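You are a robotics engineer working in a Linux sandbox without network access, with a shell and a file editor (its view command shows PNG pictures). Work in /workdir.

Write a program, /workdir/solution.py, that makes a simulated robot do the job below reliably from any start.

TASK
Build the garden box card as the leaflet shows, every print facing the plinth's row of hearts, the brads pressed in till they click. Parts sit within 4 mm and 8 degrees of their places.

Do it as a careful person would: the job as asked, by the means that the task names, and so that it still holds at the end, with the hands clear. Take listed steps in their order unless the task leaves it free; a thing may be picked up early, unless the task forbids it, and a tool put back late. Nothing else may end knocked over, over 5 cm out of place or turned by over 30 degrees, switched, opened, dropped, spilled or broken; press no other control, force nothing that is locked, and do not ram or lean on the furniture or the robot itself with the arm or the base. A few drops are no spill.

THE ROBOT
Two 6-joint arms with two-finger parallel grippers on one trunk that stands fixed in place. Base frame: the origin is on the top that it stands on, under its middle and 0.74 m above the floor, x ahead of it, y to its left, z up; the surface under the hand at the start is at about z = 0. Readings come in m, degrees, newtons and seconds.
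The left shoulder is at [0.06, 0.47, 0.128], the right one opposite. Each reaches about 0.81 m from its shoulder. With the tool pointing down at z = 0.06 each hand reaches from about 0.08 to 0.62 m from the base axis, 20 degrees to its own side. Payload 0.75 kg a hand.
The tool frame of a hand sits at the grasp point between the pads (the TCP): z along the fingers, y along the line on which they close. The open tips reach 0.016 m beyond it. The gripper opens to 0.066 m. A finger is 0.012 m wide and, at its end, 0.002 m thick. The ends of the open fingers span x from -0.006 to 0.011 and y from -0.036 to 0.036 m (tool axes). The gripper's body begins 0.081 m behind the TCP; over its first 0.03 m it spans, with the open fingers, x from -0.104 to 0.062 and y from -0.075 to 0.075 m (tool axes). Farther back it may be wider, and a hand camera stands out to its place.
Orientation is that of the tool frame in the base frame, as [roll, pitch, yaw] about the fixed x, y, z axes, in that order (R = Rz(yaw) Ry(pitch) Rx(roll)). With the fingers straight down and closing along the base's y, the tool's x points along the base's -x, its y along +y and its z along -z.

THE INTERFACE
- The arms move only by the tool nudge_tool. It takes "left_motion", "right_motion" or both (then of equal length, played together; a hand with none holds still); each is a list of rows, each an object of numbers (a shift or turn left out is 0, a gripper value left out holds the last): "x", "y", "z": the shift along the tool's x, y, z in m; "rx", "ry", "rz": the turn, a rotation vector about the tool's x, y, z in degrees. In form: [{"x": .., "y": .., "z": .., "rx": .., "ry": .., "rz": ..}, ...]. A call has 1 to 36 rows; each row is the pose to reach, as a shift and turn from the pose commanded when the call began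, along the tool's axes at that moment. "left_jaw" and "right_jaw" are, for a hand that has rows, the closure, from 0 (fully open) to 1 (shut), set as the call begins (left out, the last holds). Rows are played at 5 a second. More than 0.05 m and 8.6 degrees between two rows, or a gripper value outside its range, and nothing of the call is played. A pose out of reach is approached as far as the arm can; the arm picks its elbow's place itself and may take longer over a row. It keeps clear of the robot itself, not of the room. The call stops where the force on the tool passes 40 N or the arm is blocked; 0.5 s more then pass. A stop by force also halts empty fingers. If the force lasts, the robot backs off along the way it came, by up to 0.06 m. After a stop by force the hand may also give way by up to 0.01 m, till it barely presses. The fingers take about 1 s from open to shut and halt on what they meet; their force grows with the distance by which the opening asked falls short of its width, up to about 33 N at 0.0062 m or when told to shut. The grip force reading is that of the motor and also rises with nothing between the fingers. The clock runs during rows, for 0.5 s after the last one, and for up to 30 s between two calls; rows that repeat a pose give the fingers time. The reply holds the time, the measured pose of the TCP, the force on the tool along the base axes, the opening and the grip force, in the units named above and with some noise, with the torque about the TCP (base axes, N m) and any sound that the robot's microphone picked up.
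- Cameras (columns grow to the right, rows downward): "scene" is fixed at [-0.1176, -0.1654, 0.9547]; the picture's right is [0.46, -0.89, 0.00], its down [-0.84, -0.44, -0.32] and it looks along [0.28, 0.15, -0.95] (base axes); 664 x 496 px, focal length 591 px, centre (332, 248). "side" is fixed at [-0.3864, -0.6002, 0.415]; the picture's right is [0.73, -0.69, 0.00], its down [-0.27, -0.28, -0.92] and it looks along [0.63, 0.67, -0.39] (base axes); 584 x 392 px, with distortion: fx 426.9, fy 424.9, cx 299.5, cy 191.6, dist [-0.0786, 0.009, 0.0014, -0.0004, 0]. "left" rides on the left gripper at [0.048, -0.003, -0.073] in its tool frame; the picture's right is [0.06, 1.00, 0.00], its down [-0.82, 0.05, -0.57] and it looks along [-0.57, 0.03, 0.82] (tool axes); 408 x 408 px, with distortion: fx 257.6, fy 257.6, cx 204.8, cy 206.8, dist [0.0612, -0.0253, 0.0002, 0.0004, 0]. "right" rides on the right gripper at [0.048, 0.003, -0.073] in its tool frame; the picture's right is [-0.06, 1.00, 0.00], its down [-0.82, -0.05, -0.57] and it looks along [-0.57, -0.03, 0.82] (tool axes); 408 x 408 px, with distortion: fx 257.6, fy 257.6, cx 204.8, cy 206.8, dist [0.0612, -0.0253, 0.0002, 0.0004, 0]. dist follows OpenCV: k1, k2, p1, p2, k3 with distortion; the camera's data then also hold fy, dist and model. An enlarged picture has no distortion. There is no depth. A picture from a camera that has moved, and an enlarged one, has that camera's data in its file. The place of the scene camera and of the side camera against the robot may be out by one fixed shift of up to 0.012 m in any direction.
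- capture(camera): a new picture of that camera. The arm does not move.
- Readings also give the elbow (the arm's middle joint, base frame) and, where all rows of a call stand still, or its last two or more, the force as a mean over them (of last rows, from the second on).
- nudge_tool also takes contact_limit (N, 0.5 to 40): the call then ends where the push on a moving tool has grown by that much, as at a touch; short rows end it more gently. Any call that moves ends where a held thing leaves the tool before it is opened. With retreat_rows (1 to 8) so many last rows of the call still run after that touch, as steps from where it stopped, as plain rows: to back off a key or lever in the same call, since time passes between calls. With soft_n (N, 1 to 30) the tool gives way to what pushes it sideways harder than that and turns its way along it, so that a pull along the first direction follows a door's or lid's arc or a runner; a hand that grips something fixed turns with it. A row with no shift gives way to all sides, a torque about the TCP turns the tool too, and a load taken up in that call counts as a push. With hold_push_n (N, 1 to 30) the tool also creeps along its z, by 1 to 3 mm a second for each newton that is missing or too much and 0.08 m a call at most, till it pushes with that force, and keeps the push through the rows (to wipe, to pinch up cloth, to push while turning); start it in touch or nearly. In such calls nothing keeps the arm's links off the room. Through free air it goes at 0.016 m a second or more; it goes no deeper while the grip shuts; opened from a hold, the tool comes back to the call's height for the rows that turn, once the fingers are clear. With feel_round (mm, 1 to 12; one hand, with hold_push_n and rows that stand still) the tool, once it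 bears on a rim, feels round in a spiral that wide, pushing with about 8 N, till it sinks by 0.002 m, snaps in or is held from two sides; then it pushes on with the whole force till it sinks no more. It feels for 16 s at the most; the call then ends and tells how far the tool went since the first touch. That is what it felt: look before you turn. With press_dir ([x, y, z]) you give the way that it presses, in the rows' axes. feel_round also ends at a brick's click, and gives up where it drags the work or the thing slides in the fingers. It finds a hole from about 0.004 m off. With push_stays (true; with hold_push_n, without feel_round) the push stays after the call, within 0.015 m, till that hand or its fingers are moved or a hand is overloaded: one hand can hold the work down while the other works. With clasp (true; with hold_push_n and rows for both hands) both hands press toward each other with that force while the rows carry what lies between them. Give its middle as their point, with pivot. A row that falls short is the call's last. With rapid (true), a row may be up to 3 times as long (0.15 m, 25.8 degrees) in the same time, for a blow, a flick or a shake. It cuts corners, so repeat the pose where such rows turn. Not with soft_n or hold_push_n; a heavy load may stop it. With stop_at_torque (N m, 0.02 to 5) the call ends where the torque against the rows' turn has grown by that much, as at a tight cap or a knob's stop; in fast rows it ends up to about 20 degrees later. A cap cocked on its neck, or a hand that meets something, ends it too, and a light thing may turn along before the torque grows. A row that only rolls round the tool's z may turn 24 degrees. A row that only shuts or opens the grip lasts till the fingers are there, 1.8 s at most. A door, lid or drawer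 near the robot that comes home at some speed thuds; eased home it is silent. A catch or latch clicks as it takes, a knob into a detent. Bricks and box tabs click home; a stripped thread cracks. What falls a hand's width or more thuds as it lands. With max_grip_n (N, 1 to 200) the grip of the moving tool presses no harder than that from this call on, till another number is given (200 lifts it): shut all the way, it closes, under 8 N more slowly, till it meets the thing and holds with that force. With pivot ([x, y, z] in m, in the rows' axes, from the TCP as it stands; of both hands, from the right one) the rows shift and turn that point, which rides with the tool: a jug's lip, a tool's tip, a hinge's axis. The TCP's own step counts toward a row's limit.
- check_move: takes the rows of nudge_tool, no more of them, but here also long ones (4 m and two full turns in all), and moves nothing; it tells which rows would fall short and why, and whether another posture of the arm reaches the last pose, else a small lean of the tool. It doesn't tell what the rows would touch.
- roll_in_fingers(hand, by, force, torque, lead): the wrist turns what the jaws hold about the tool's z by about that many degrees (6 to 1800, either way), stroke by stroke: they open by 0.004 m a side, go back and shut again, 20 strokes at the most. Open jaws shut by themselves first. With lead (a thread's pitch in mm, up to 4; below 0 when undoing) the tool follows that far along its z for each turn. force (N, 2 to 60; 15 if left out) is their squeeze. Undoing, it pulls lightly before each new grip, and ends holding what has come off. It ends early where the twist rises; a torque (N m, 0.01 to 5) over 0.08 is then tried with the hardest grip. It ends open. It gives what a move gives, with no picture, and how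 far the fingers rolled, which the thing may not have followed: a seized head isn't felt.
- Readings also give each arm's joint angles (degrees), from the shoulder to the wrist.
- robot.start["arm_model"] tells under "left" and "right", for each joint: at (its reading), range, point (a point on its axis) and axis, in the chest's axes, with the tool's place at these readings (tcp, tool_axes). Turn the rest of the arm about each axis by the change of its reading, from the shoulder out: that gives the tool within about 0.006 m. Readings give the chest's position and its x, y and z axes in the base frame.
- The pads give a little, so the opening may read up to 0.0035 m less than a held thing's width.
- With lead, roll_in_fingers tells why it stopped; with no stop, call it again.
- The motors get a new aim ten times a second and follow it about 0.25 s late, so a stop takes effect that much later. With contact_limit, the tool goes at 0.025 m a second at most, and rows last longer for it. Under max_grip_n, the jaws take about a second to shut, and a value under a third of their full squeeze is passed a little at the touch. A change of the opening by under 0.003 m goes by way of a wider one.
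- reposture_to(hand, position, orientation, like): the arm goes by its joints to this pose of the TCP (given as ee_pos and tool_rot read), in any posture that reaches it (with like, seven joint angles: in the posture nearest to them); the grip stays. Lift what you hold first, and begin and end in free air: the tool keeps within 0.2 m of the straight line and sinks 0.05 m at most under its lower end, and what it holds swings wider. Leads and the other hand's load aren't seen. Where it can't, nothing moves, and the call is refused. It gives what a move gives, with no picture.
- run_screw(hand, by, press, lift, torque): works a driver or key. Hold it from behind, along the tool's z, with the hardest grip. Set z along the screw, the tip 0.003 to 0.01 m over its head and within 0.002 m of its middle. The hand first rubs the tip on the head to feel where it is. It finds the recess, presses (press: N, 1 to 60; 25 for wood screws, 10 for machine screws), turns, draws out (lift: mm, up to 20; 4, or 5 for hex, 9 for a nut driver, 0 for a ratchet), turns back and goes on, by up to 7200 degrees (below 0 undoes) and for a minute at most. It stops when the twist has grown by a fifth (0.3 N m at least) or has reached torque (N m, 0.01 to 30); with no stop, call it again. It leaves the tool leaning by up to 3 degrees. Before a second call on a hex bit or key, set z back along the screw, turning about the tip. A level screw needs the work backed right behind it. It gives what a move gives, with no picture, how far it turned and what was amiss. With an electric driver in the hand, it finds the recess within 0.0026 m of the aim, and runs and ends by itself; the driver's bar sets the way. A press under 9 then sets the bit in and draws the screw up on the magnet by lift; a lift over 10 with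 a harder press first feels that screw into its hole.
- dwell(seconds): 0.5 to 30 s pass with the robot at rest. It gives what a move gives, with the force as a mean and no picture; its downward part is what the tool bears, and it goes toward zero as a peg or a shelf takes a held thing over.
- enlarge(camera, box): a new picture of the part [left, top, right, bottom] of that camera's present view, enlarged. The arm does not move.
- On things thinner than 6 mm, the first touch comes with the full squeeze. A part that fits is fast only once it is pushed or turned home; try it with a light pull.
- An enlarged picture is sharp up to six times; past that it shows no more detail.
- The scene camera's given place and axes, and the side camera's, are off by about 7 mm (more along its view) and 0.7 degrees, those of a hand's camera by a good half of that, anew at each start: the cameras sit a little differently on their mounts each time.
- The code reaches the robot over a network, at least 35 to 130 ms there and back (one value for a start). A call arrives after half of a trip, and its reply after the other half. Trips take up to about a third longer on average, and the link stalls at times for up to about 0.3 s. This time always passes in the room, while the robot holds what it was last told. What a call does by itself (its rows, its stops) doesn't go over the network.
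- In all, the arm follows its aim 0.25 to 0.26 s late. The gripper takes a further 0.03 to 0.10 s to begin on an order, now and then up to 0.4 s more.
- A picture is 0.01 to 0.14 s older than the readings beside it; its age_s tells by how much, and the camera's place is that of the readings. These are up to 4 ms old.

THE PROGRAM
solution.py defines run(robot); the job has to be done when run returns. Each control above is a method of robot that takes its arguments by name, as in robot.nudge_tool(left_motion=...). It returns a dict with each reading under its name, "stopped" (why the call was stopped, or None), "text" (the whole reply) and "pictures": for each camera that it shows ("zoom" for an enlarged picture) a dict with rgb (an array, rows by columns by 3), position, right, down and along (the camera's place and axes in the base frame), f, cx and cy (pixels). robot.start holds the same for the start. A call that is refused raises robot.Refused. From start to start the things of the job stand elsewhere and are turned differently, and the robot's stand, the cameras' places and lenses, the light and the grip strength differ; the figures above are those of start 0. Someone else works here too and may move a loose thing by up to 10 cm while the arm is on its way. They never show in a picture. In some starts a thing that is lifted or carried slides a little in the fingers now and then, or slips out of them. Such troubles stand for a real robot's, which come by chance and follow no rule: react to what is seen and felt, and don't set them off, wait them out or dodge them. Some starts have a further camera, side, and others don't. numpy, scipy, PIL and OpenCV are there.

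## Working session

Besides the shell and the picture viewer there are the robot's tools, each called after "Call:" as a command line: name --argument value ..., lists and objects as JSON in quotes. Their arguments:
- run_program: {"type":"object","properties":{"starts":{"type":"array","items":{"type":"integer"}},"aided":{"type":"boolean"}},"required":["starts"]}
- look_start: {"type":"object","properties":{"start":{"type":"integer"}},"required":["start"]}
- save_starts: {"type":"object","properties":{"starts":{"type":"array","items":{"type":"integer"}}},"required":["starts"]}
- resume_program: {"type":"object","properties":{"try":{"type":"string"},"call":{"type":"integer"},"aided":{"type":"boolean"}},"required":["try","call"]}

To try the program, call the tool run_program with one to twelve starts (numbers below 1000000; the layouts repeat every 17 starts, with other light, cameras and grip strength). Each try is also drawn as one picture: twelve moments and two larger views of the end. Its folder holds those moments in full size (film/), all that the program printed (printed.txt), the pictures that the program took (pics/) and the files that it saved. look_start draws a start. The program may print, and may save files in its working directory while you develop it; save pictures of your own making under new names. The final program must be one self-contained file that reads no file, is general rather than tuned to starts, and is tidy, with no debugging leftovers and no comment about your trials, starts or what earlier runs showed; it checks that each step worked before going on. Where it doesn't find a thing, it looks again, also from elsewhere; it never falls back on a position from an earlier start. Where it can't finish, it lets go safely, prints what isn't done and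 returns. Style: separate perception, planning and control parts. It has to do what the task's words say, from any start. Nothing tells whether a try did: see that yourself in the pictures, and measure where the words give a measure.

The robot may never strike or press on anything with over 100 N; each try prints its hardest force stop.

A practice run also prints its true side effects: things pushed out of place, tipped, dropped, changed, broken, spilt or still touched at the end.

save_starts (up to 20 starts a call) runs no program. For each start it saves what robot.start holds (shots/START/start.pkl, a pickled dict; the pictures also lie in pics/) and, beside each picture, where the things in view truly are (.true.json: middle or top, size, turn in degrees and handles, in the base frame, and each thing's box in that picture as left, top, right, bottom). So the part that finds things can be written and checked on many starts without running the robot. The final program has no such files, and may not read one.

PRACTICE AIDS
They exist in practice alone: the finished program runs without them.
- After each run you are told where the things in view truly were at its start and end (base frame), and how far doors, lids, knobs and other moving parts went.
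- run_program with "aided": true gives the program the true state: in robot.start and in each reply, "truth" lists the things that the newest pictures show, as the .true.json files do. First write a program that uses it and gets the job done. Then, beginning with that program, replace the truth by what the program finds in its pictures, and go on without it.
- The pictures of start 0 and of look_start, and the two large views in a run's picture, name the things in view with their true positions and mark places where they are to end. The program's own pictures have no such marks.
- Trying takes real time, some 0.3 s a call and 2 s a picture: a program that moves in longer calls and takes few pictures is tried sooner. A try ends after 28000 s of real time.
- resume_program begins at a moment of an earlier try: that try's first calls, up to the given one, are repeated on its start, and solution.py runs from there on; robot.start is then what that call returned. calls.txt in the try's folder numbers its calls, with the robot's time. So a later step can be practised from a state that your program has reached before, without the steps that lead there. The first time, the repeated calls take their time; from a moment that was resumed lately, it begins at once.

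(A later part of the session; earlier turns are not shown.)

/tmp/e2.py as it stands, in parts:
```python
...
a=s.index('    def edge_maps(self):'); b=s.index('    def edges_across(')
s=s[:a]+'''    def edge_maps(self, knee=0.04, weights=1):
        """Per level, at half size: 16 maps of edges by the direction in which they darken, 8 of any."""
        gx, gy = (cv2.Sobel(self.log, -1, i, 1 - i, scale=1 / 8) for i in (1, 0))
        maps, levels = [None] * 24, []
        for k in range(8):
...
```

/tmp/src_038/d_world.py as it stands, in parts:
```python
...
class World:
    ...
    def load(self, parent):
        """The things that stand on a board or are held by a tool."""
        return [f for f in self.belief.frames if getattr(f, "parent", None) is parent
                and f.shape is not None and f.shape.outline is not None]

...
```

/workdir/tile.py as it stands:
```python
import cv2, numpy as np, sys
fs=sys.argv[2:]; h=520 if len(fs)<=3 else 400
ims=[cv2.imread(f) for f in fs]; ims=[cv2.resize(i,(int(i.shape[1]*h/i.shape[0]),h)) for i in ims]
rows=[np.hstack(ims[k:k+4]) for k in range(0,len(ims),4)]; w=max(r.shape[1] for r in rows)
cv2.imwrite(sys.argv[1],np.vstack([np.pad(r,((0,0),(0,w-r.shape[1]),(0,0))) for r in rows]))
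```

Call:
run_program --starts '[120,121,122,123,124,125,126,127,128,129,130,131]'

```text
start 120: the program ran to its end; ended at 1215 s after 687 calls; force stops 1, the hardest at 40 N; side effects: none; picture: runs/038_start120/film.png
truly, at the start (base frame, m): slotted plinth middle [0.2, 0.042, 0.009], turned 38.0 degrees; sky panel middle [0.159, 0.256, 0.065], turned -86.0 degrees; tree cut-out middle [0.248, -0.257, 0.057], turned -87.0 degrees; cloud cut-out middle [0.251, -0.327, 0.058], turned -87.0 degrees; sun cut-out middle [0.244, -0.187, 0.062], turned -87.0 degrees; hill strip middle [0.118, 0.253, 0.038], turned -86.0 degrees; pink flower cut-out middle [0.195, -0.285, 0.041], turned -87.0 degrees; orange flower cut-out middle [0.197, -0.337, 0.044], turned -87.0 degrees; butterfly cut-out middle [0.193, -0.233, 0.047], turned -87.0 degrees; red flower cut-out middle [0.19, -0.181, 0.039], turned -87.0 degrees; meadow strip middle [0.076, 0.25, 0.028], turned -86.0 degrees; hello banner middle [0.035, 0.247, 0.022], turned -86.0 degrees; dotted side wall middle [0.202, 0.259, 0.071], turned -86.0 degrees; dotted side wall middle [0.244, 0.262, 0.071], turned -86.0 degrees; roof strip middle [0.108, -0.263, 0.03], turned -87.0 degrees; pink brad middle [0.25, -0.413, 0.009], turned -30.0 degrees
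truly, at the end (base frame, m): slotted plinth middle [0.188, 0.058, 0.009], turned -90.0 degrees; sky panel middle [0.243, 0.059, 0.063], turned -90.0 degrees; tree cut-out middle [0.219, 0.102, 0.055], turned -90.0 degrees; cloud cut-out middle [0.221, 0.058, 0.056], turned -90.0 degrees; sun cut-out middle [0.221, 0.015, 0.06], turned -90.0 degrees; hill strip middle [0.199, 0.058, 0.036], turned -90.0 degrees; pink flower cut-out middle [0.176, 0.109, 0.039], turned -90.0 degrees; orange flower cut-out middle [0.177, 0.075, 0.042], turned -90.0 degrees; butterfly cut-out middle [0.177, 0.041, 0.045], turned -90.0 degrees; red flower cut-out middle [0.177, 0.007, 0.037], turned -90.0 degrees; meadow strip middle [0.155, 0.058, 0.026], turned -89.0 degrees; hello banner middle [0.133, 0.058, 0.02], turned -89.0 degrees; dotted side wall middle [0.187, 0.132, 0.069], turned -180.0 degrees; dotted side wall middle [0.188, -0.016, 0.069], turned -179.0 degrees; roof strip middle [0.187, 0.058, 0.128], turned -90.0 degrees; pink brad middle [0.187, 0.058, 0.131], turned 120.0 degrees
The box card is built.

start 121: the program ran to its end; ended at 1014 s after 629 calls; force stops 0; side effects: none; picture: runs/038_start121/film.png
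truly, at the start (base frame, m): slotted plinth middle [0.202, 0.071, 0.009], turned -27.0 degrees; sky panel middle [0.169, 0.311, 0.065], turned -86.0 degrees; tree cut-out middle [0.254, -0.205, 0.057], turned -90.0 degrees; cloud cut-out middle [0.254, -0.275, 0.058], turned -90.0 degrees; sun cut-out middle [0.254, -0.135, 0.062], turned -90.0 degrees; hill strip middle [0.129, 0.308, 0.038], turned -86.0 degrees; pink flower cut-out middle [0.2, -0.231, 0.041], turned -90.0 degrees; orange flower cut-out middle [0.2, -0.283, 0.044], turned -90.0 degrees; butterfly cut-out middle [0.2, -0.179, 0.047], turned -90.0 degrees; red flower cut-out middle [0.2, -0.127, 0.039], turned -90.0 degrees; meadow strip middle [0.087, 0.305, 0.028], turned -86.0 degrees; hello banner middle [0.045, 0.302, 0.022], turned -86.0 degrees; dotted side wall middle [0.212, 0.314, 0.071], turned -86.0 degrees; dotted side wall middle [0.254, 0.317, 0.071], turned -86.0 degrees; roof strip middle [0.114, -0.205, 0.03], turned -90.0 degrees; pink brad middle [0.082, -0.068, 0.009], turned 167.0 degrees
truly, at the end (base frame, m): slotted plinth middle [0.192, 0.057, 0.009], turned -88.0 degrees; sky panel middle [0.247, 0.059, 0.063], turned -88.0 degrees; tree cut-out middle [0.222, 0.102, 0.055], turned -88.0 degrees; cloud cut-out middle [0.225, 0.058, 0.056], turned -88.0 degrees; sun cut-out middle [0.226, 0.014, 0.06], turned -88.0 degrees; hill strip middle [0.203, 0.058, 0.036], turned -88.0 degrees; pink flower cut-out middle [0.18, 0.108, 0.039], turned -88.0 degrees; orange flower cut-out middle [0.181, 0.074, 0.042], turned -88.0 degrees; butterfly cut-out middle [0.182, 0.04, 0.045], turned -88.0 degrees; red flower cut-out middle [0.183, 0.006, 0.037], turned -88.0 degrees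; meadow strip middle [0.159, 0.056, 0.026], turned -88.0 degrees; hello banner middle [0.137, 0.056, 0.02], turned -88.0 degrees; dotted side wall middle [0.19, 0.131, 0.069], turned -178.0 degrees; dotted side wall middle [0.194, -0.017, 0.069], turned -178.0 degrees; roof strip middle [0.192, 0.058, 0.128], turned -88.0 degrees; pink brad middle [0.191, 0.103, 0.131], turned 139.0 degrees
The box card is built.

start 122: the program ran to its end; ended at 1034 s after 622 calls; force stops 0; side effects: none; picture: runs/038_start122/film.png
truly, at the start (base frame, m): slotted plinth middle [0.173, 0.005, 0.009], turned -13.0 degrees; sky panel middle [0.17, 0.265, 0.065], turned -90.0 degrees; tree cut-out middle [0.25, -0.266, 0.057], turned -88.0 degrees; cloud cut-out middle [0.252, -0.335, 0.058], turned -88.0 degrees; sun cut-out middle [0.247, -0.196, 0.062], turned -88.0 degrees; hill strip middle [0.129, 0.265, 0.038], turned -90.0 degrees; pink flower cut-out middle [0.197, -0.294, 0.041], turned -88.0 degrees; orange flower cut-out middle [0.199, -0.346, 0.044], turned -88.0 degrees; butterfly cut-out middle [0.195, -0.242, 0.047], turned -88.0 degrees; red flower cut-out middle [0.193, -0.19, 0.039], turned -88.0 degrees; meadow strip middle [0.087, 0.265, 0.028], turned -90.0 degrees; hello banner middle [0.045, 0.265, 0.022], turned -90.0 degrees; dotted side wall middle [0.213, 0.265, 0.071], turned -90.0 degrees; dotted side wall middle [0.255, 0.265, 0.071], turned -90.0 degrees; roof strip middle [0.11, -0.271, 0.03], turned -88.0 degrees; pink brad middle [0.09, -0.119, 0.009], turned 135.0 degrees
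truly, at the end (base frame, m): slotted plinth middle [0.189, 0.057, 0.009], turned -91.0 degrees; sky panel middle [0.246, 0.056, 0.063], turned -91.0 degrees; tree cut-out middle [0.221, 0.101, 0.055], turned -91.0 degrees; cloud cut-out middle [0.222, 0.056, 0.056], turned -91.0 degrees; sun cut-out middle [0.219, 0.012, 0.06], turned -91.0 degrees; hill strip middle [0.2, 0.057, 0.036], turned -91.0 degrees; pink flower cut-out middle [0.179, 0.108, 0.039], turned -91.0 degrees; orange flower cut-out middle [0.178, 0.074, 0.042], turned -91.0 degrees; butterfly cut-out middle [0.178, 0.04, 0.045], turned -91.0 degrees; red flower cut-out middle [0.177, 0.006, 0.037], turned -91.0 degrees; meadow strip middle [0.156, 0.057, 0.026], turned -91.0 degrees; hello banner middle [0.134, 0.058, 0.02], turned -91.0 degrees; dotted side wall middle [0.19, 0.131, 0.069], turned 179.0 degrees; dotted side wall middle [0.188, -0.017, 0.069], turned 179.0 degrees; roof strip middle [0.19, 0.057, 0.128], turned 89.0 degrees; pink brad middle [0.19, 0.012, 0.131], turned 46.0 degrees
The box card is built.

start 123: the program ran to its end; ended at 1033 s after 635 calls; force stops 0; side effects: none; picture: runs/038_start123/film.png
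truly, at the start (base frame, m): slotted plinth middle [0.215, 0.03, 0.009], turned 74.0 degrees; sky panel middle [0.167, 0.272, 0.065], turned -87.0 degrees; tree cut-out middle [0.253, -0.257, 0.057], turned -90.0 degrees; cloud cut-out middle [0.254, -0.327, 0.058], turned -90.0 degrees; sun cut-out middle [0.253, -0.187, 0.062], turned -90.0 degrees; hill strip middle [0.126, 0.27, 0.038], turned -87.0 degrees; pink flower cut-out middle [0.2, -0.283, 0.041], turned -90.0 degrees; orange flower cut-out middle [0.2, -0.335, 0.044], turned -90.0 degrees; butterfly cut-out middle [0.199, -0.231, 0.047], turned -90.0 degrees; red flower cut-out middle [0.199, -0.179, 0.039], turned -90.0 degrees; meadow strip middle [0.084, 0.268, 0.028], turned -87.0 degrees; hello banner middle [0.042, 0.266, 0.022], turned -87.0 degrees; dotted side wall middle [0.21, 0.274, 0.071], turned -87.0 degrees; dotted side wall middle [0.252, 0.276, 0.071], turned -87.0 degrees; roof strip middle [0.113, -0.258, 0.03], turned -90.0 degrees; pink brad middle [-0.003, 0.138, 0.009], turned -119.0 degrees
truly, at the end (base frame, m): slotted plinth middle [0.186, 0.061, 0.009], turned -90.0 degrees; sky panel middle [0.243, 0.061, 0.063], turned -90.0 degrees; tree cut-out middle [0.217, 0.105, 0.055], turned -90.0 degrees; cloud cut-out middle [0.219, 0.061, 0.056], turned -89.0 degrees; sun cut-out middle [0.219, 0.017, 0.06], turned -90.0 degrees; hill strip middle [0.197, 0.061, 0.036], turned -90.0 degrees; pink flower cut-out middle [0.175, 0.112, 0.039], turned -90.0 degrees; orange flower cut-out middle [0.175, 0.078, 0.042], turned -90.0 degrees; butterfly cut-out middle [0.175, 0.044, 0.045], turned -90.0 degrees; red flower cut-out middle [0.175, 0.01, 0.037], turned -90.0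 degrees; meadow strip middle [0.153, 0.061, 0.026], turned -90.0 degrees; hello banner middle [0.131, 0.061, 0.02], turned -90.0 degrees; dotted side wall middle [0.186, 0.135, 0.069], turned -180.0 degrees; dotted side wall middle [0.186, -0.013, 0.069], turned -180.0 degrees; roof strip middle [0.187, 0.061, 0.128], turned 90.0 degrees; pink brad middle [0.186, 0.106, 0.131], turned -149.0 degrees
The box card is built.

start 124: the program ran to its end; ended at 1091 s after 705 calls; force stops 0; side effects: none; picture: runs/038_start124/film.png
truly, at the start (base frame, m): slotted plinth middle [0.149, 0.048, 0.009], turned -74.0 degrees; sky panel middle [0.17, 0.265, 0.065], turned -90.0 degrees; tree cut-out middle [0.244, -0.263, 0.057], turned -89.0 degrees; cloud cut-out middle [0.245, -0.333, 0.058], turned -89.0 degrees; sun cut-out middle [0.243, -0.193, 0.062], turned -89.0 degrees; hill strip middle [0.129, 0.265, 0.038], turned -90.0 degrees; pink flower cut-out middle [0.191, -0.29, 0.041], turned -89.0 degrees; orange flower cut-out middle [0.191, -0.342, 0.044], turned -89.0 degrees; butterfly cut-out middle [0.19, -0.238, 0.047], turned -89.0 degrees; red flower cut-out middle [0.189, -0.186, 0.039], turned -89.0 degrees; meadow strip middle [0.087, 0.265, 0.028], turned -90.0 degrees; hello banner middle [0.045, 0.265, 0.022], turned -90.0 degrees; dotted side wall middle [0.213, 0.265, 0.071], turned -90.0 degrees; dotted side wall middle [0.255, 0.265, 0.071], turned -90.0 degrees; roof strip middle [0.104, -0.265, 0.03], turned -89.0 degrees; pink brad middle [0.298, -0.195, 0.009], turned -168.0 degrees
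truly, at the end (base frame, m): slotted plinth middle [0.177, 0.059, 0.009], turned -90.0 degrees; sky panel middle [0.232, 0.059, 0.063], turned -90.0 degrees; tree cut-out middle [0.208, 0.102, 0.055], turned -90.0 degrees; cloud cut-out middle [0.21, 0.058, 0.056], turned -89.0 degrees; sun cut-out middle [0.21, 0.015, 0.06], turned -90.0 degrees; hill strip middle [0.188, 0.059, 0.036], turned -90.0 degrees; pink flower cut-out middle [0.166, 0.109, 0.039], turned -90.0 degrees; butterfly cut-out middle [0.166, 0.041, 0.045], turned -90.0 degrees; red flower cut-out middle [0.166, 0.008, 0.037], turned -90.0 degrees; meadow strip middle [0.144, 0.059, 0.026], turned -90.0 degrees; hello banner middle [0.122, 0.059, 0.02], turned -90.0 degrees; dotted side wall middle [0.177, 0.133, 0.069], turned 180.0 degrees; dotted side wall middle [0.177, -0.015, 0.069], turned 180.0 degrees; roof strip middle [0.177, 0.059, 0.128], turned -90.0 degrees; pink brad middle [0.177, 0.059, 0.131], turned -55.0 degrees; pink brad middle [0.177, 0.014, 0.131], turned -7.0 degrees
Stopped: the right arm stopped: it cannot get any farther
Not done: brad 3, checking the card

start 125: the program ran to its end; ended at 1210 s after 759 calls; force stops 0; side effects: none; picture: runs/038_start125/film.png
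truly, at the start (base frame, m): slotted plinth middle [0.169, 0.024, 0.009], turned -72.0 degrees; sky panel middle [0.17, 0.259, 0.065], turned -89.0 degrees; tree cut-out middle [0.25, -0.256, 0.057], turned -85.0 degrees; cloud cut-out middle [0.256, -0.325, 0.058], turned -85.0 degrees; sun cut-out middle [0.244, -0.186, 0.062], turned -85.0 degrees; hill strip middle [0.13, 0.258, 0.038], turned -89.0 degrees; pink flower cut-out middle [0.199, -0.286, 0.041], turned -85.0 degrees; orange flower cut-out middle [0.203, -0.338, 0.044], turned -85.0 degrees; butterfly cut-out middle [0.194, -0.234, 0.047], turned -85.0 degrees; red flower cut-out middle [0.19, -0.182, 0.039], turned -85.0 degrees; meadow strip middle [0.088, 0.257, 0.028], turned -89.0 degrees; hello banner middle [0.046, 0.257, 0.022], turned -89.0 degrees; dotted side wall middle [0.214, 0.259, 0.071], turned -89.0 degrees; dotted side wall middle [0.256, 0.26, 0.071], turned -89.0 degrees; roof strip middle [0.111, -0.267, 0.03], turned -85.0 degrees; pink brad middle [0.293, -0.293, 0.009], turned -11.0 degrees
truly, at the end (base frame, m): slotted plinth middle [0.187, 0.056, 0.009], turned -91.0 degrees; sky panel middle [0.244, 0.056, 0.063], turned -91.0 degrees; tree cut-out middle [0.218, 0.1, 0.055], turned -91.0 degrees; cloud cut-out middle [0.222, 0.056, 0.056], turned -91.0 degrees; sun cut-out middle [0.219, 0.012, 0.06], turned -91.0 degrees; hill strip middle [0.197, 0.056, 0.036], turned -91.0 degrees; pink flower cut-out middle [0.176, 0.107, 0.039], turned -91.0 degrees; orange flower cut-out middle [0.176, 0.073, 0.042], turned -90.0 degrees; butterfly cut-out middle [0.176, 0.039, 0.045], turned -91.0 degrees; red flower cut-out middle [0.175, 0.005, 0.037], turned -91.0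 degrees; meadow strip middle [0.154, 0.057, 0.026], turned -91.0 degrees; hello banner middle [0.132, 0.057, 0.02], turned -90.0 degrees; dotted side wall middle [0.188, 0.13, 0.069], turned 179.0 degrees; dotted side wall middle [0.186, -0.017, 0.069], turned 179.0 degrees; roof strip middle [0.188, 0.056, 0.128], turned 89.0 degrees; pink brad middle [0.187, 0.011, 0.131], turned 79.0 degrees
Stopped: the right arm stopped: it cannot get any farther
Not done: brad 3, checking the card

start 126: the program ran to its end; ended at 1223 s after 703 calls; force stops 0; side effects: none; picture: runs/038_start126/film.png
truly, at the start (base frame, m): slotted plinth middle [0.201, 0.049, 0.009], turned 141.0 degrees; sky panel middle [0.162, 0.258, 0.065], turned -93.0 degrees; tree cut-out middle [0.248, -0.268, 0.057], turned -88.0 degrees; cloud cut-out middle [0.251, -0.338, 0.058], turned -88.0 degrees; sun cut-out middle [0.246, -0.198, 0.062], turned -88.0 degrees; hill strip middle [0.122, 0.26, 0.038], turned -93.0 degrees; pink flower cut-out middle [0.196, -0.296, 0.041], turned -88.0 degrees; orange flower cut-out middle [0.197, -0.348, 0.044], turned -88.0 degrees; butterfly cut-out middle [0.194, -0.244, 0.047], turned -88.0 degrees; red flower cut-out middle [0.192, -0.192, 0.039], turned -88.0 degrees; meadow strip middle [0.08, 0.262, 0.028], turned -93.0 degrees; hello banner middle [0.038, 0.265, 0.022], turned -93.0 degrees; dotted side wall middle [0.206, 0.256, 0.071], turned -93.0 degrees; dotted side wall middle [0.248, 0.253, 0.071], turned -93.0 degrees; roof strip middle [0.109, -0.273, 0.03], turned -88.0 degrees; pink brad middle [0.222, -0.112, 0.009], turned -76.0 degrees
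truly, at the end (base frame, m): slotted plinth middle [0.191, 0.062, 0.009], turned -90.0 degrees; sky panel middle [0.248, 0.062, 0.063], turned -90.0 degrees; tree cut-out middle [0.224, 0.105, 0.055], turned -90.0 degrees; cloud cut-out middle [0.224, 0.061, 0.056], turned -90.0 degrees; sun cut-out middle [0.224, 0.017, 0.06], turned -90.0 degrees; hill strip middle [0.202, 0.062, 0.036], turned -90.0 degrees; pink flower cut-out middle [0.18, 0.112, 0.039], turned -90.0 degrees; orange flower cut-out middle [0.18, 0.078, 0.042], turned -90.0 degrees; butterfly cut-out middle [0.18, 0.044, 0.045], turned -90.0 degrees; red flower cut-out middle [0.18, 0.01, 0.037], turned -90.0 degrees; meadow strip middle [0.158, 0.062, 0.026], turned -90.0 degrees; hello banner middle [0.136, 0.062, 0.02], turned -90.0 degrees; dotted side wall middle [0.191, 0.136, 0.069], turned 180.0 degrees; dotted side wall middle [0.191, -0.013, 0.069], turned 180.0 degrees; roof strip middle [0.192, 0.062, 0.128], turned 90.0 degrees; pink brad middle [0.192, 0.017, 0.131], turned -68.0 degrees
The box card is built.

start 127: the program ran to its end; ended at 1082 s after 694 calls; force stops 0; side effects: none; picture: runs/038_start127/film.png
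truly, at the start (base frame, m): slotted plinth middle [0.196, 0.044, 0.009], turned -152.0 degrees; sky panel middle [0.17, 0.265, 0.065], turned -90.0 degrees; tree cut-out middle [0.254, -0.255, 0.057], turned -90.0 degrees; cloud cut-out middle [0.254, -0.325, 0.058], turned -90.0 degrees; sun cut-out middle [0.254, -0.185, 0.062], turned -90.0 degrees; hill strip middle [0.129, 0.265, 0.038], turned -90.0 degrees; pink flower cut-out middle [0.2, -0.281, 0.041], turned -90.0 degrees; orange flower cut-out middle [0.2, -0.333, 0.044], turned -90.0 degrees; butterfly cut-out middle [0.2, -0.229, 0.047], turned -90.0 degrees; red flower cut-out middle [0.2, -0.177, 0.039], turned -90.0 degrees; meadow strip middle [0.087, 0.265, 0.028], turned -90.0 degrees; hello banner middle [0.045, 0.265, 0.022], turned -90.0 degrees; dotted side wall middle [0.213, 0.265, 0.071], turned -90.0 degrees; dotted side wall middle [0.255, 0.265, 0.071], turned -90.0 degrees; roof strip middle [0.114, -0.255, 0.03], turned -90.0 degrees; pink brad middle [-0.022, -0.175, 0.009], turned -68.0 degrees
truly, at the end (base frame, m): slotted plinth middle [0.186, 0.057, 0.009], turned -91.0 degrees; sky panel middle [0.241, 0.057, 0.063], turned -91.0 degrees; tree cut-out middle [0.218, 0.1, 0.055], turned -91.0 degrees; cloud cut-out middle [0.219, 0.056, 0.056], turned -90.0 degrees; sun cut-out middle [0.218, 0.012, 0.06], turned -90.0 degrees; hill strip middle [0.197, 0.057, 0.036], turned -91.0 degrees; pink flower cut-out middle [0.176, 0.108, 0.039], turned -91.0 degrees; orange flower cut-out middle [0.175, 0.074, 0.042], turned -91.0 degrees; butterfly cut-out middle [0.175, 0.04, 0.045], turned -91.0 degrees; red flower cut-out middle [0.175, 0.006, 0.037], turned -91.0 degrees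; meadow strip middle [0.153, 0.057, 0.026], turned -91.0 degrees; hello banner middle [0.131, 0.058, 0.02], turned -91.0 degrees; dotted side wall middle [0.187, 0.131, 0.069], turned 179.0 degrees; dotted side wall middle [0.185, -0.017, 0.069], turned 179.0 degrees; roof strip middle [0.186, 0.058, 0.128], turned 89.0 degrees; pink brad middle [0.185, 0.013, 0.131], turned -137.0 degrees
The box card is built.

start 128: the program ran to its end; ended at 1055 s after 616 calls; force stops 0; side effects: none; picture: runs/038_start128/film.png
truly, at the start (base frame, m): slotted plinth middle [0.222, 0.046, 0.009], turned -171.0 degrees; sky panel middle [0.15, 0.261, 0.065], turned -89.0 degrees; tree cut-out middle [0.254, -0.255, 0.057], turned -90.0 degrees; cloud cut-out middle [0.254, -0.325, 0.058], turned -90.0 degrees; sun cut-out middle [0.254, -0.185, 0.062], turned -90.0 degrees; hill strip middle [0.11, 0.26, 0.038], turned -89.0 degrees; pink flower cut-out middle [0.2, -0.281, 0.041], turned -90.0 degrees; orange flower cut-out middle [0.2, -0.333, 0.044], turned -90.0 degrees; butterfly cut-out middle [0.2, -0.229, 0.047], turned -90.0 degrees; red flower cut-out middle [0.2, -0.177, 0.039], turned -90.0 degrees; meadow strip middle [0.068, 0.259, 0.028], turned -89.0 degrees; hello banner middle [0.026, 0.258, 0.022], turned -89.0 degrees; dotted side wall middle [0.194, 0.262, 0.071], turned -89.0 degrees; dotted side wall middle [0.236, 0.263, 0.071], turned -89.0 degrees; roof strip middle [0.114, -0.255, 0.03], turned -90.0 degrees; pink brad middle [0.308, -0.121, 0.009], turned 56.0 degrees
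truly, at the end (base frame, m): slotted plinth middle [0.183, 0.059, 0.009], turned -91.0 degrees; sky panel middle [0.238, 0.058, 0.063], turned -91.0 degrees; tree cut-out middle [0.215, 0.102, 0.055], turned -91.0 degrees; cloud cut-out middle [0.216, 0.058, 0.056], turned -91.0 degrees; sun cut-out middle [0.216, 0.015, 0.06], turned -91.0 degrees; hill strip middle [0.194, 0.059, 0.036], turned -91.0 degrees; pink flower cut-out middle [0.173, 0.11, 0.039], turned -91.0 degrees; orange flower cut-out middle [0.173, 0.076, 0.042], turned -91.0 degrees; butterfly cut-out middle [0.172, 0.042, 0.045], turned -91.0 degrees; red flower cut-out middle [0.171, 0.008, 0.037], turned -91.0 degrees; meadow strip middle [0.15, 0.059, 0.026], turned -91.0 degrees; hello banner middle [0.128, 0.06, 0.02], turned -91.0 degrees; dotted side wall middle [0.184, 0.133, 0.069], turned 179.0 degrees; dotted side wall middle [0.182, -0.015, 0.069], turned 179.0 degrees; roof strip middle [0.183, 0.059, 0.128], turned 90.0 degrees; pink brad middle [0.182, 0.014, 0.131], turned 5.0 degrees
The box card is built.

start 129: the program ran to its end; ended at 1211 s after 725 calls; force stops 0; side effects: none; picture: runs/038_start129/film.png
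truly, at the start (base frame, m): slotted plinth middle [0.218, -0.014, 0.009], turned 103.0 degrees; sky panel middle [0.156, 0.271, 0.065], turned -89.0 degrees; tree cut-out middle [0.254, -0.255, 0.057], turned -90.0 degrees; cloud cut-out middle [0.254, -0.325, 0.058], turned -90.0 degrees; sun cut-out middle [0.254, -0.185, 0.062], turned -90.0 degrees; hill strip middle [0.115, 0.271, 0.038], turned -89.0 degrees; pink flower cut-out middle [0.2, -0.281, 0.041], turned -90.0 degrees; orange flower cut-out middle [0.2, -0.333, 0.044], turned -90.0 degrees; butterfly cut-out middle [0.2, -0.229, 0.047], turned -90.0 degrees; red flower cut-out middle [0.2, -0.177, 0.039], turned -90.0 degrees; meadow strip middle [0.073, 0.27, 0.028], turned -89.0 degrees; hello banner middle [0.031, 0.269, 0.022], turned -89.0 degrees; dotted side wall middle [0.199, 0.272, 0.071], turned -89.0 degrees; dotted side wall middle [0.241, 0.273, 0.071], turned -89.0 degrees; roof strip middle [0.114, -0.255, 0.03], turned -90.0 degrees; pink brad middle [0.122, -0.111, 0.009], turned 25.0 degrees
truly, at the end (base frame, m): slotted plinth middle [0.191, 0.056, 0.009], turned -90.0 degrees; sky panel middle [0.246, 0.056, 0.063], turned -90.0 degrees; tree cut-out middle [0.223, 0.1, 0.055], turned -90.0 degrees; cloud cut-out middle [0.224, 0.055, 0.056], turned -90.0 degrees; sun cut-out middle [0.224, 0.011, 0.06], turned -91.0 degrees; hill strip middle [0.202, 0.055, 0.036], turned -90.0 degrees; pink flower cut-out middle [0.18, 0.106, 0.039], turned -90.0 degrees; orange flower cut-out middle [0.18, 0.072, 0.042], turned -90.0 degrees; butterfly cut-out middle [0.18, 0.039, 0.045], turned -90.0 degrees; red flower cut-out middle [0.18, 0.005, 0.037], turned -90.0 degrees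; meadow strip middle [0.158, 0.056, 0.026], turned -90.0 degrees; hello banner middle [0.136, 0.056, 0.02], turned -90.0 degrees; dotted side wall middle [0.191, 0.13, 0.069], turned 180.0 degrees; dotted side wall middle [0.191, -0.018, 0.069], turned 180.0 degrees; roof strip middle [0.19, 0.056, 0.128], turned 90.0 degrees; pink brad middle [0.19, 0.011, 0.131], turned -57.0 degrees
The box card is built.

start 130: the program ran to its end; ended at 1210 s after 739 calls; force stops 0; side effects: none; picture: runs/038_start130/film.png
truly, at the start (base frame, m): slotted plinth middle [0.212, 0.033, 0.009], turned 144.0 degrees; sky panel middle [0.169, 0.271, 0.065], turned -87.0 degrees; tree cut-out middle [0.256, -0.26, 0.057], turned -88.0 degrees; cloud cut-out middle [0.259, -0.33, 0.058], turned -88.0 degrees; sun cut-out middle [0.254, -0.19, 0.062], turned -88.0 degrees; hill strip middle [0.128, 0.269, 0.038], turned -87.0 degrees; pink flower cut-out middle [0.203, -0.288, 0.041], turned -88.0 degrees; orange flower cut-out middle [0.205, -0.34, 0.044], turned -88.0 degrees; butterfly cut-out middle [0.201, -0.236, 0.047], turned -88.0 degrees; red flower cut-out middle [0.2, -0.184, 0.039], turned -88.0 degrees; meadow strip middle [0.086, 0.266, 0.028], turned -87.0 degrees; hello banner middle [0.044, 0.264, 0.022], turned -87.0 degrees; dotted side wall middle [0.212, 0.274, 0.071], turned -87.0 degrees; dotted side wall middle [0.254, 0.276, 0.071], turned -87.0 degrees; roof strip middle [0.116, -0.265, 0.03], turned -88.0 degrees; pink brad middle [0.315, -0.163, 0.009], turned 114.0 degrees
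truly, at the end (base frame, m): slotted plinth middle [0.191, 0.059, 0.009], turned -90.0 degrees; sky panel middle [0.246, 0.058, 0.063], turned -90.0 degrees; tree cut-out middle [0.223, 0.102, 0.055], turned -90.0 degrees; cloud cut-out middle [0.224, 0.058, 0.056], turned -91.0 degrees; sun cut-out middle [0.224, 0.014, 0.06], turned -90.0 degrees; hill strip middle [0.202, 0.059, 0.036], turned -90.0 degrees; pink flower cut-out middle [0.181, 0.109, 0.039], turned -90.0 degrees; orange flower cut-out middle [0.181, 0.075, 0.042], turned -91.0 degrees; butterfly cut-out middle [0.18, 0.041, 0.045], turned -90.0 degrees; red flower cut-out middle [0.18, 0.007, 0.037], turned -90.0 degrees; meadow strip middle [0.158, 0.059, 0.026], turned -91.0 degrees; hello banner middle [0.136, 0.059, 0.02], turned -91.0 degrees; dotted side wall middle [0.192, 0.133, 0.069], turned 180.0 degrees; dotted side wall middle [0.191, -0.015, 0.069], turned 180.0 degrees; roof strip middle [0.192, 0.059, 0.128], turned 90.0 degrees; pink brad middle [0.192, 0.014, 0.131], turned 45.0 degrees
The box card is built.

start 131: the program ran to its end; ended at 837 s after 371 calls; force stops 0; side effects: none; picture: runs/038_start131/film.png
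truly, at the start (base frame, m): slotted plinth middle [0.207, 0.023, 0.009], turned 39.0 degrees; sky panel middle [0.173, 0.25, 0.065], turned -88.0 degrees; tree cut-out middle [0.254, -0.255, 0.057], turned -90.0 degrees; cloud cut-out middle [0.254, -0.325, 0.058], turned -90.0 degrees; sun cut-out middle [0.254, -0.185, 0.062], turned -90.0 degrees; hill strip middle [0.133, 0.249, 0.038], turned -88.0 degrees; pink flower cut-out middle [0.2, -0.281, 0.041], turned -90.0 degrees; orange flower cut-out middle [0.2, -0.333, 0.044], turned -90.0 degrees; butterfly cut-out middle [0.2, -0.229, 0.047], turned -90.0 degrees; red flower cut-out middle [0.2, -0.177, 0.039], turned -90.0 degrees; meadow strip middle [0.091, 0.247, 0.028], turned -88.0 degrees; hello banner middle [0.049, 0.246, 0.022], turned -88.0 degrees; dotted side wall middle [0.217, 0.252, 0.071], turned -88.0 degrees; dotted side wall middle [0.258, 0.253, 0.071], turned -88.0 degrees; roof strip middle [0.114, -0.255, 0.03], turned -90.0 degrees; pink brad middle [0.284, -0.395, 0.009], turned -24.0 degrees
truly, at the end (base frame, m): slotted plinth middle [0.188, 0.058, 0.009], turned -90.0 degrees; sky panel middle [0.245, 0.058, 0.063], turned -90.0 degrees; tree cut-out middle [0.221, 0.102, 0.055], turned -90.0 degrees; cloud cut-out middle [0.221, 0.058, 0.056], turned -90.0 degrees; sun cut-out middle [0.221, 0.014, 0.06], turned -90.0 degrees; hill strip middle [0.199, 0.058, 0.036], turned -90.0 degrees; pink flower cut-out middle [0.177, 0.109, 0.039], turned -90.0 degrees; orange flower cut-out middle [0.259, -0.311, 0.021], turned -92.0 degrees; butterfly cut-out middle [0.2, -0.229, 0.047], turned -90.0 degrees; red flower cut-out middle [0.2, -0.177, 0.039], turned -90.0 degrees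; meadow strip middle [0.091, 0.247, 0.028], turned -88.0 degrees; hello banner middle [0.049, 0.246, 0.022], turned -88.0 degrees; dotted side wall middle [0.217, 0.252, 0.071], turned -88.0 degrees; dotted side wall middle [0.258, 0.253, 0.071], turned -88.0 degrees; roof strip middle [0.114, -0.255, 0.03], turned -90.0 degrees; pink brad middle [0.284, -0.395, 0.009], turned -24.0 degrees
Stopped: the orange flower cannot be found
Not done: orange flower, butterfly, red flower, meadow, banner, left wall, right wall, roof, brad 1, brad 2, brad 3, checking the card
```

```bash
cd /workdir && ls runs/038_start124 && for s in 124 125; do echo == $s; grep -n -i "reach\|stopped\|blocked" runs/038_start$s/calls.txt | cut -c1-260 | head -20; tail -3 runs/038_start$s/calls.txt | cut -c1-300; ls runs/038_start$s/pics | tail -3; done
```

```text
calls.txt
film
film.png
pics
printed.txt
solution.py
== 124
703 1086.3 s nudge_tool
704 1087.5 s nudge_tool
705 1090.8 s nudge_tool
743_zoom.png
750_zoom.json
750_zoom.png
== 125
757 1204.6 s nudge_tool
758 1205.8 s nudge_tool
759 1209.8 s nudge_tool
800_zoom.png
806_zoom.json
806_zoom.png
```

```bash
cd /workdir && python3 - <<'E'
import json,glob,numpy as np
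for s in (124,125):
    print(s)
    for f in sorted(glob.glob(f'runs/038_start{s}/pics/*_zoom.json'))[-16:]:
        d=json.load(open(f)); p=np.array(d['position']); a=np.array(d['along']); t=(0.011-p[2])/a[2]
        print(f[-14:],p.round(3),'hits',(p+t*a).round(3),round(d['f']))
E
tail -60 runs/038_start124/calls.txt | awk '{printf "%s:%s:%s ",$1,$2,substr($4,1,4)}'; ls runs/038_start124/film
python3 tile.py /tmp/t.png $(ls runs/038_start124/pics/*_zoom.png | tail -4) $(ls runs/038_start125/pics/*_zoom.png | tail -4)
```

```text
124
/664_zoom.json [0.155 0.002 0.234] hits [0.254 0.184 0.011] 348
/666_zoom.json [0.054 0.202 0.218] hits [ 2.226 -2.729  0.011] 890
/674_zoom.json [0.054 0.202 0.218] hits [ 2.233 -2.746  0.011] 891
/675_zoom.json [0.054 0.202 0.218] hits [ 2.233 -2.746  0.011] 373
/680_zoom.json [0.054 0.202 0.218] hits [ 2.246 -2.766  0.011] 374
/688_zoom.json [ 0.056 -0.02   1.038] hits [ 0.14  -0.026  0.011] 658
/694_zoom.json [ 0.056 -0.02   1.038] hits [ 0.14  -0.026  0.011] 658
/700_zoom.json [ 0.056 -0.02   1.038] hits [ 0.14  -0.026  0.011] 658
/706_zoom.json [ 0.056 -0.02   1.038] hits [ 0.14  -0.026  0.011] 658
/712_zoom.json [ 0.056 -0.02   1.038] hits [ 0.14  -0.026  0.011] 658
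/719_zoom.json [ 0.056 -0.02   1.038] hits [ 0.14  -0.026  0.011] 658
/725_zoom.json [ 0.056 -0.02   1.038] hits [ 0.14  -0.026  0.011] 658
/731_zoom.json [ 0.056 -0.02   1.038] hits [ 0.14  -0.026  0.011] 658
/737_zoom.json [ 0.056 -0.02   1.038] hits [ 0.14  -0.026  0.011] 658
/743_zoom.json [ 0.056 -0.02   1.038] hits [ 0.14  -0.026  0.011] 658
/750_zoom.json [ 0.056 -0.02   1.038] hits [ 0.14  -0.026  0.011] 658
125
/727_zoom.json [ 0.136 -0.35   0.138] hits [ 0.282 -0.402  0.011] 987
/730_zoom.json [ 0.167 -0.531  0.172] hits [ 0.308 -0.381  0.011] 1265
/733_zoom.json [ 0.243 -0.325  0.134] hits [ 0.175 -0.473  0.011] 966
/736_zoom.json [ 0.294 -0.449  0.135] hits [ 0.145 -0.375  0.011] 974
/738_zoom.json [-0.102 -0.203  0.981] hits [0.157 0.032 0.011] 621
/744_zoom.json [-0.102 -0.203  0.981] hits [0.157 0.032 0.011] 621
/750_zoom.json [-0.102 -0.203  0.981] hits [0.157 0.032 0.011] 621
/757_zoom.json [-0.102 -0.203  0.981] hits [0.157 0.032 0.011] 621
/763_zoom.json [-0.102 -0.203  0.981] hits [0.157 0.032 0.011] 621
/769_zoom.json [-0.102 -0.203  0.981] hits [0.157 0.032 0.011] 621
/775_zoom.json [-0.102 -0.203  0.981] hits [0.157 0.032 0.011] 621
/781_zoom.json [-0.102 -0.203  0.981] hits [0.157 0.032 0.011] 621
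/788_zoom.json [-0.102 -0.203  0.981] hits [0.157 0.032 0.011] 621
/794_zoom.json [-0.102 -0.203  0.981] hits [0.157 0.032 0.011] 621
/800_zoom.json [-0.102 -0.203  0.981] hits [0.157 0.032 0.011] 621
/806_zoom.json [-0.102 -0.203  0.981] hits [0.157 0.032 0.011] 621
646:989.8:nudg 647:989.8:enla 648:993.6:nudg 649:994.4:repo 650:996.2:nudg 651:997.1:nudg 652:1000.5:nudg 653:1000.5:enla 654:1004.3:nudg 655:1005.1:repo 656:1006.9:nudg 657:1007.9:nudg 658:1011.1:nudg 659:1011.2:enla 660:1015.0:nudg 661:1015.7:repo 662:1017.3:nudg 663:1018.3:nudg 664:1021.5:nudg 665:1021.6:enla 666:1025.4:nudg 667:1026.1:repo 668:1027.7:nudg 669:1028.7:nudg 670:1032.0:nudg 671:1032.1:enla 672:1035.8:nudg 673:1036.6:repo 674:1038.2:nudg 675:1039.1:nudg 676:1042.4:nudg 677:1042.5:enla 678:1046.1:nudg 679:1046.9:repo 680:1048.5:nudg 681:1049.5:nudg 682:1052.7:nudg 683:1052.8:enla 684:1056.5:nudg 685:1057.3:repo 686:1058.9:nudg 687:1059.9:nudg 688:1063.2:nudg 689:1063.3:enla 690:1067.0:nudg 691:1067.8:repo 692:1069.6:nudg 693:1070.5:nudg 694:1073.8:nudg 695:1073.9:enla 696:1077.5:nudg 697:1078.9:nudg 698:1080.7:nudg 699:1081.7:nudg 700:1082.4:repo 701:1083.8:nudg 702:1085.4:nudg 703:1086.3:nudg 704:1087.5:nudg 705:1090.8:nudg 00_0s.png
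01_45s.png
02_86s.png
03_133s.png
04_200s.png
05_280s.png
06_345s.png
07_484s.png
08_668s.png
09_825s.png
10_964s.png
11_1091s.png
```

View /tmp/t.png

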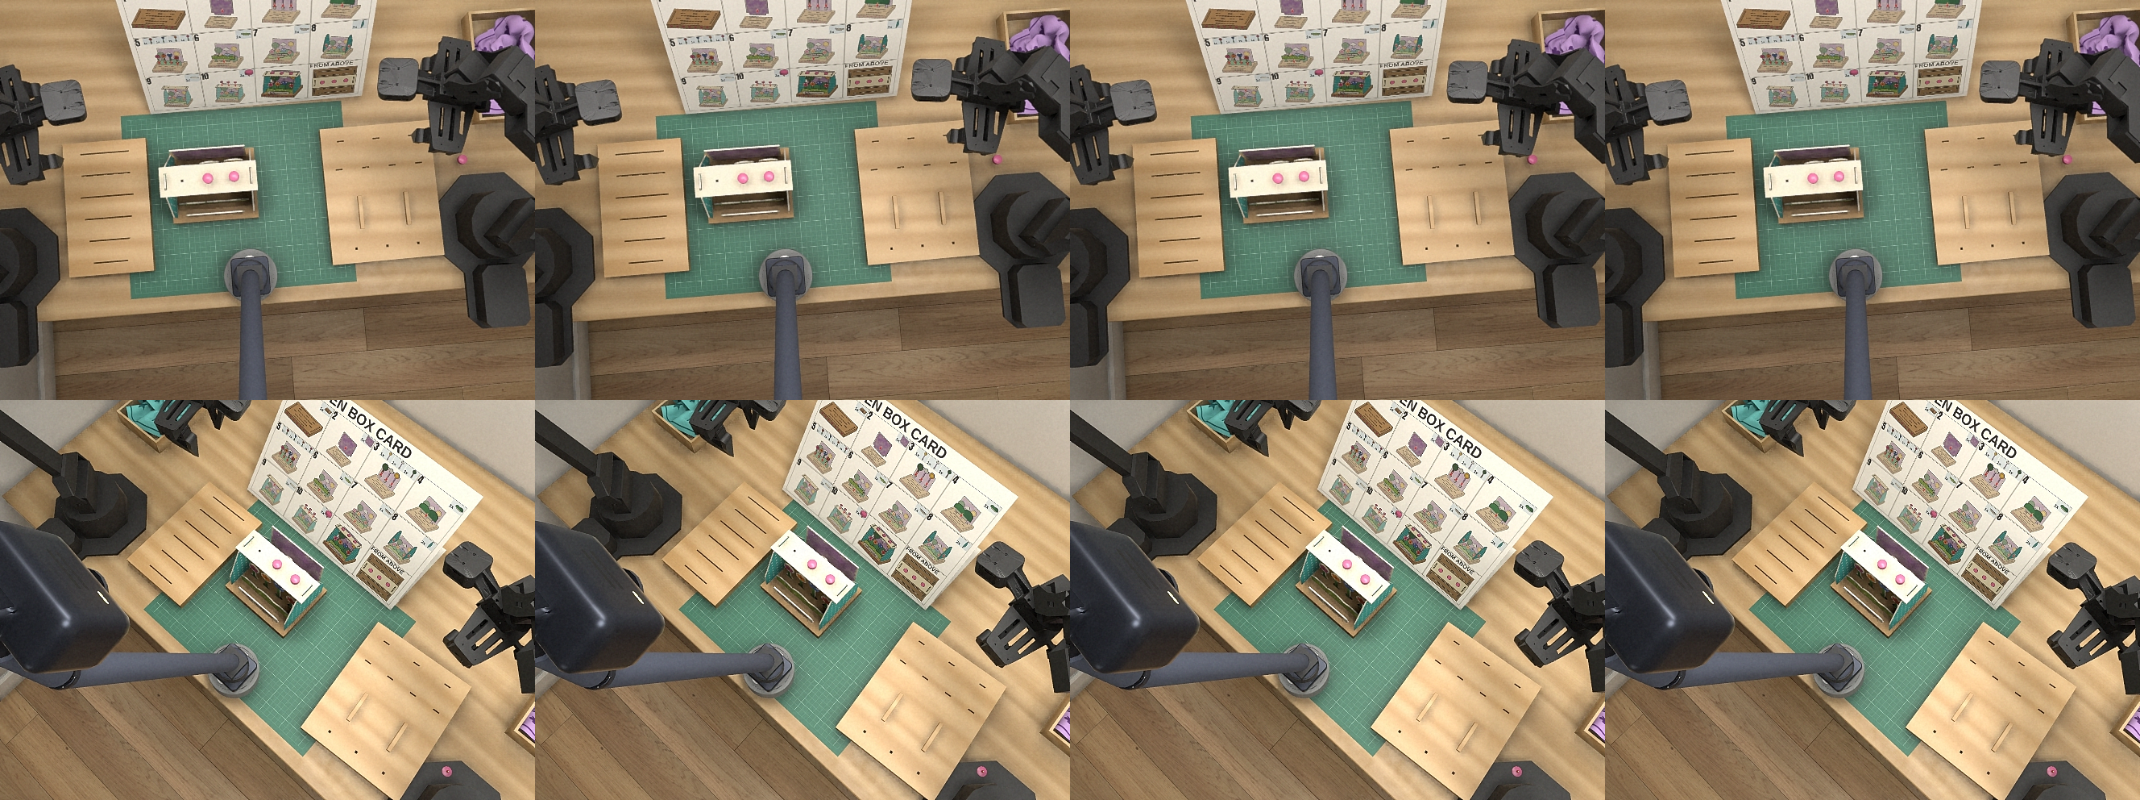

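```bash
cd /workdir && python3 - <<'E'
import json,glob,numpy as np
for f in sorted(glob.glob(f'runs/038_start125/pics/*_zoom.json'))[-28:-11]:
    d=json.load(open(f)); p=np.array(d['position']); a=np.array(d['along']); t=(0.011-p[2])/a[2]
    print(f[-14:],p.round(3),'hits',(p+t*a).round(3),round(d['f']))
E
F=$(ls runs/038_start125/pics/*_zoom.png | tail -23 | head -12); python3 tile.py /tmp/t.png $F; python3 -c "
from PIL import Image
im=Image.open('/tmp/t.png');im.thumbnail((1500,1100));im.save('/tmp/t.png')"; grep -h "bradplan" runs/*start{6,23,40,57,74}/log.txt 2>/dev/null | cut -c1-150
```

```text
/674_zoom.json [ 0.319 -0.106  0.132] hits [ 0.281 -0.237  0.011] 982
/677_zoom.json [ 0.422 -0.207  0.136] hits [ 0.281 -0.241  0.011] 978
/681_zoom.json [ 0.252 -0.186  0.122] hits [ 0.356 -0.21   0.011] 1254
/683_zoom.json [ 0.255 -0.187  0.112] hits [ 0.353 -0.209  0.011] 1167
/696_zoom.json [0.07  0.203 0.18 ] hits [ 2.881 -2.19   0.011] 345
/699_zoom.json [0.157 0.01  0.229] hits [0.243 0.229 0.011] 354
/701_zoom.json [0.069 0.204 0.179] hits [ 2.726 -2.067  0.011] 899
/711_zoom.json [0.069 0.204 0.178] hits [ 2.641 -2.001  0.011] 900
/713_zoom.json [0.069 0.204 0.178] hits [ 2.634 -1.996  0.011] 902
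/717_zoom.json [0.069 0.204 0.178] hits [ 2.62  -1.985  0.011] 903
/719_zoom.json [0.069 0.204 0.178] hits [ 2.615 -1.981  0.011] 348
/724_zoom.json [0.069 0.205 0.177] hits [ 2.605 -1.975  0.011] 348
/727_zoom.json [ 0.136 -0.35   0.138] hits [ 0.282 -0.402  0.011] 987
/730_zoom.json [ 0.167 -0.531  0.172] hits [ 0.308 -0.381  0.011] 1265
/733_zoom.json [ 0.243 -0.325  0.134] hits [ 0.175 -0.473  0.011] 966
/736_zoom.json [ 0.294 -0.449  0.135] hits [ 0.145 -0.375  0.011] 974
/738_zoom.json [-0.102 -0.203  0.981] hits [0.157 0.032 0.011] 621
 515   bradplan right angle 0 at [287.3 -292.5 8.4] axis [ 0.01 -0.01  1.  ] hole 45 spin 0 0.3s
 529   bradplan right angle 0 at [287.3 -292.5 8.3] axis [ 0.01 -0.    1.  ] hole 45 spin 0 0.3s
 543   bradplan right angle 0 at [287.3 -292.6 8.2] axis [ 0.01 -0.    1.  ] hole 45 spin 0 0.3s
 558   bradplan right angle 0 at [287.2 -292.4 8.2] axis [ 0.01 -0.01  1.  ] hole 45 spin 0 0.2s
 573   bradplan right angle 0 at [287.1 -292.5 8.3] axis [ 0.01 -0.01  1.  ] hole 45 spin 0 0.3s
 507   bradplan right angle 10 at [287.2 -293.0 8.1] axis [-0.  0.  1.] hole 45 spin 0 0.6s
 546   bradplan right angle 10 at [308.1 -209.7 8.8] axis [ 0. -0.  1.] hole 0 spin -19 0.7s
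 542   bradplan right angle 0 at [287.4 -293.2 8.2] axis [-0.  0.  1.] hole 45 spin 0 0.2s
 580   bradplan right angle 10 at [308.1 -209.9 8.7] axis [ 0. -0.  1.] hole 0 spin -19 1.3s
 617   bradplan right angle -35 at [182.4 -412.1 7.9] axis [-0.01 -0.01  1.  ] hole -45 spin 119 0.6s
 550   bradplan right angle 0 at [309.1 -210.2 8.8] axis [-0.  0.  1.] hole 45 spin 0 0.2s
 571   bradplan right angle 25 at [316.4 -210.7 7.1] axis [ 0.48 -0.49  0.73] hole -45 spin 0 0.1s
 609   bradplan right angle 0 at [288.1 -293.0 8.4] axis [-0.  0.  1.] hole 45 spin 0 0.2s
 639   bradplan right angle -35 at [182.5 -411.1 8.0] axis [-0.01 -0.01  1.  ] hole 0 spin 100 0.4s
 690   bradplan right angle 110 at [300.2 -157.0 9.5] axis [ 0.92 -0.4  -0.03] REST [297.8 -221.1 9.0][ 0.5  -0.87  0.  ] 44.2s
 717   bradplan right angle -45 at [299.3 -221.4 8.9] axis [ 0.53 -0.85 -0.03] hole 0 spin 100 0.0s
```

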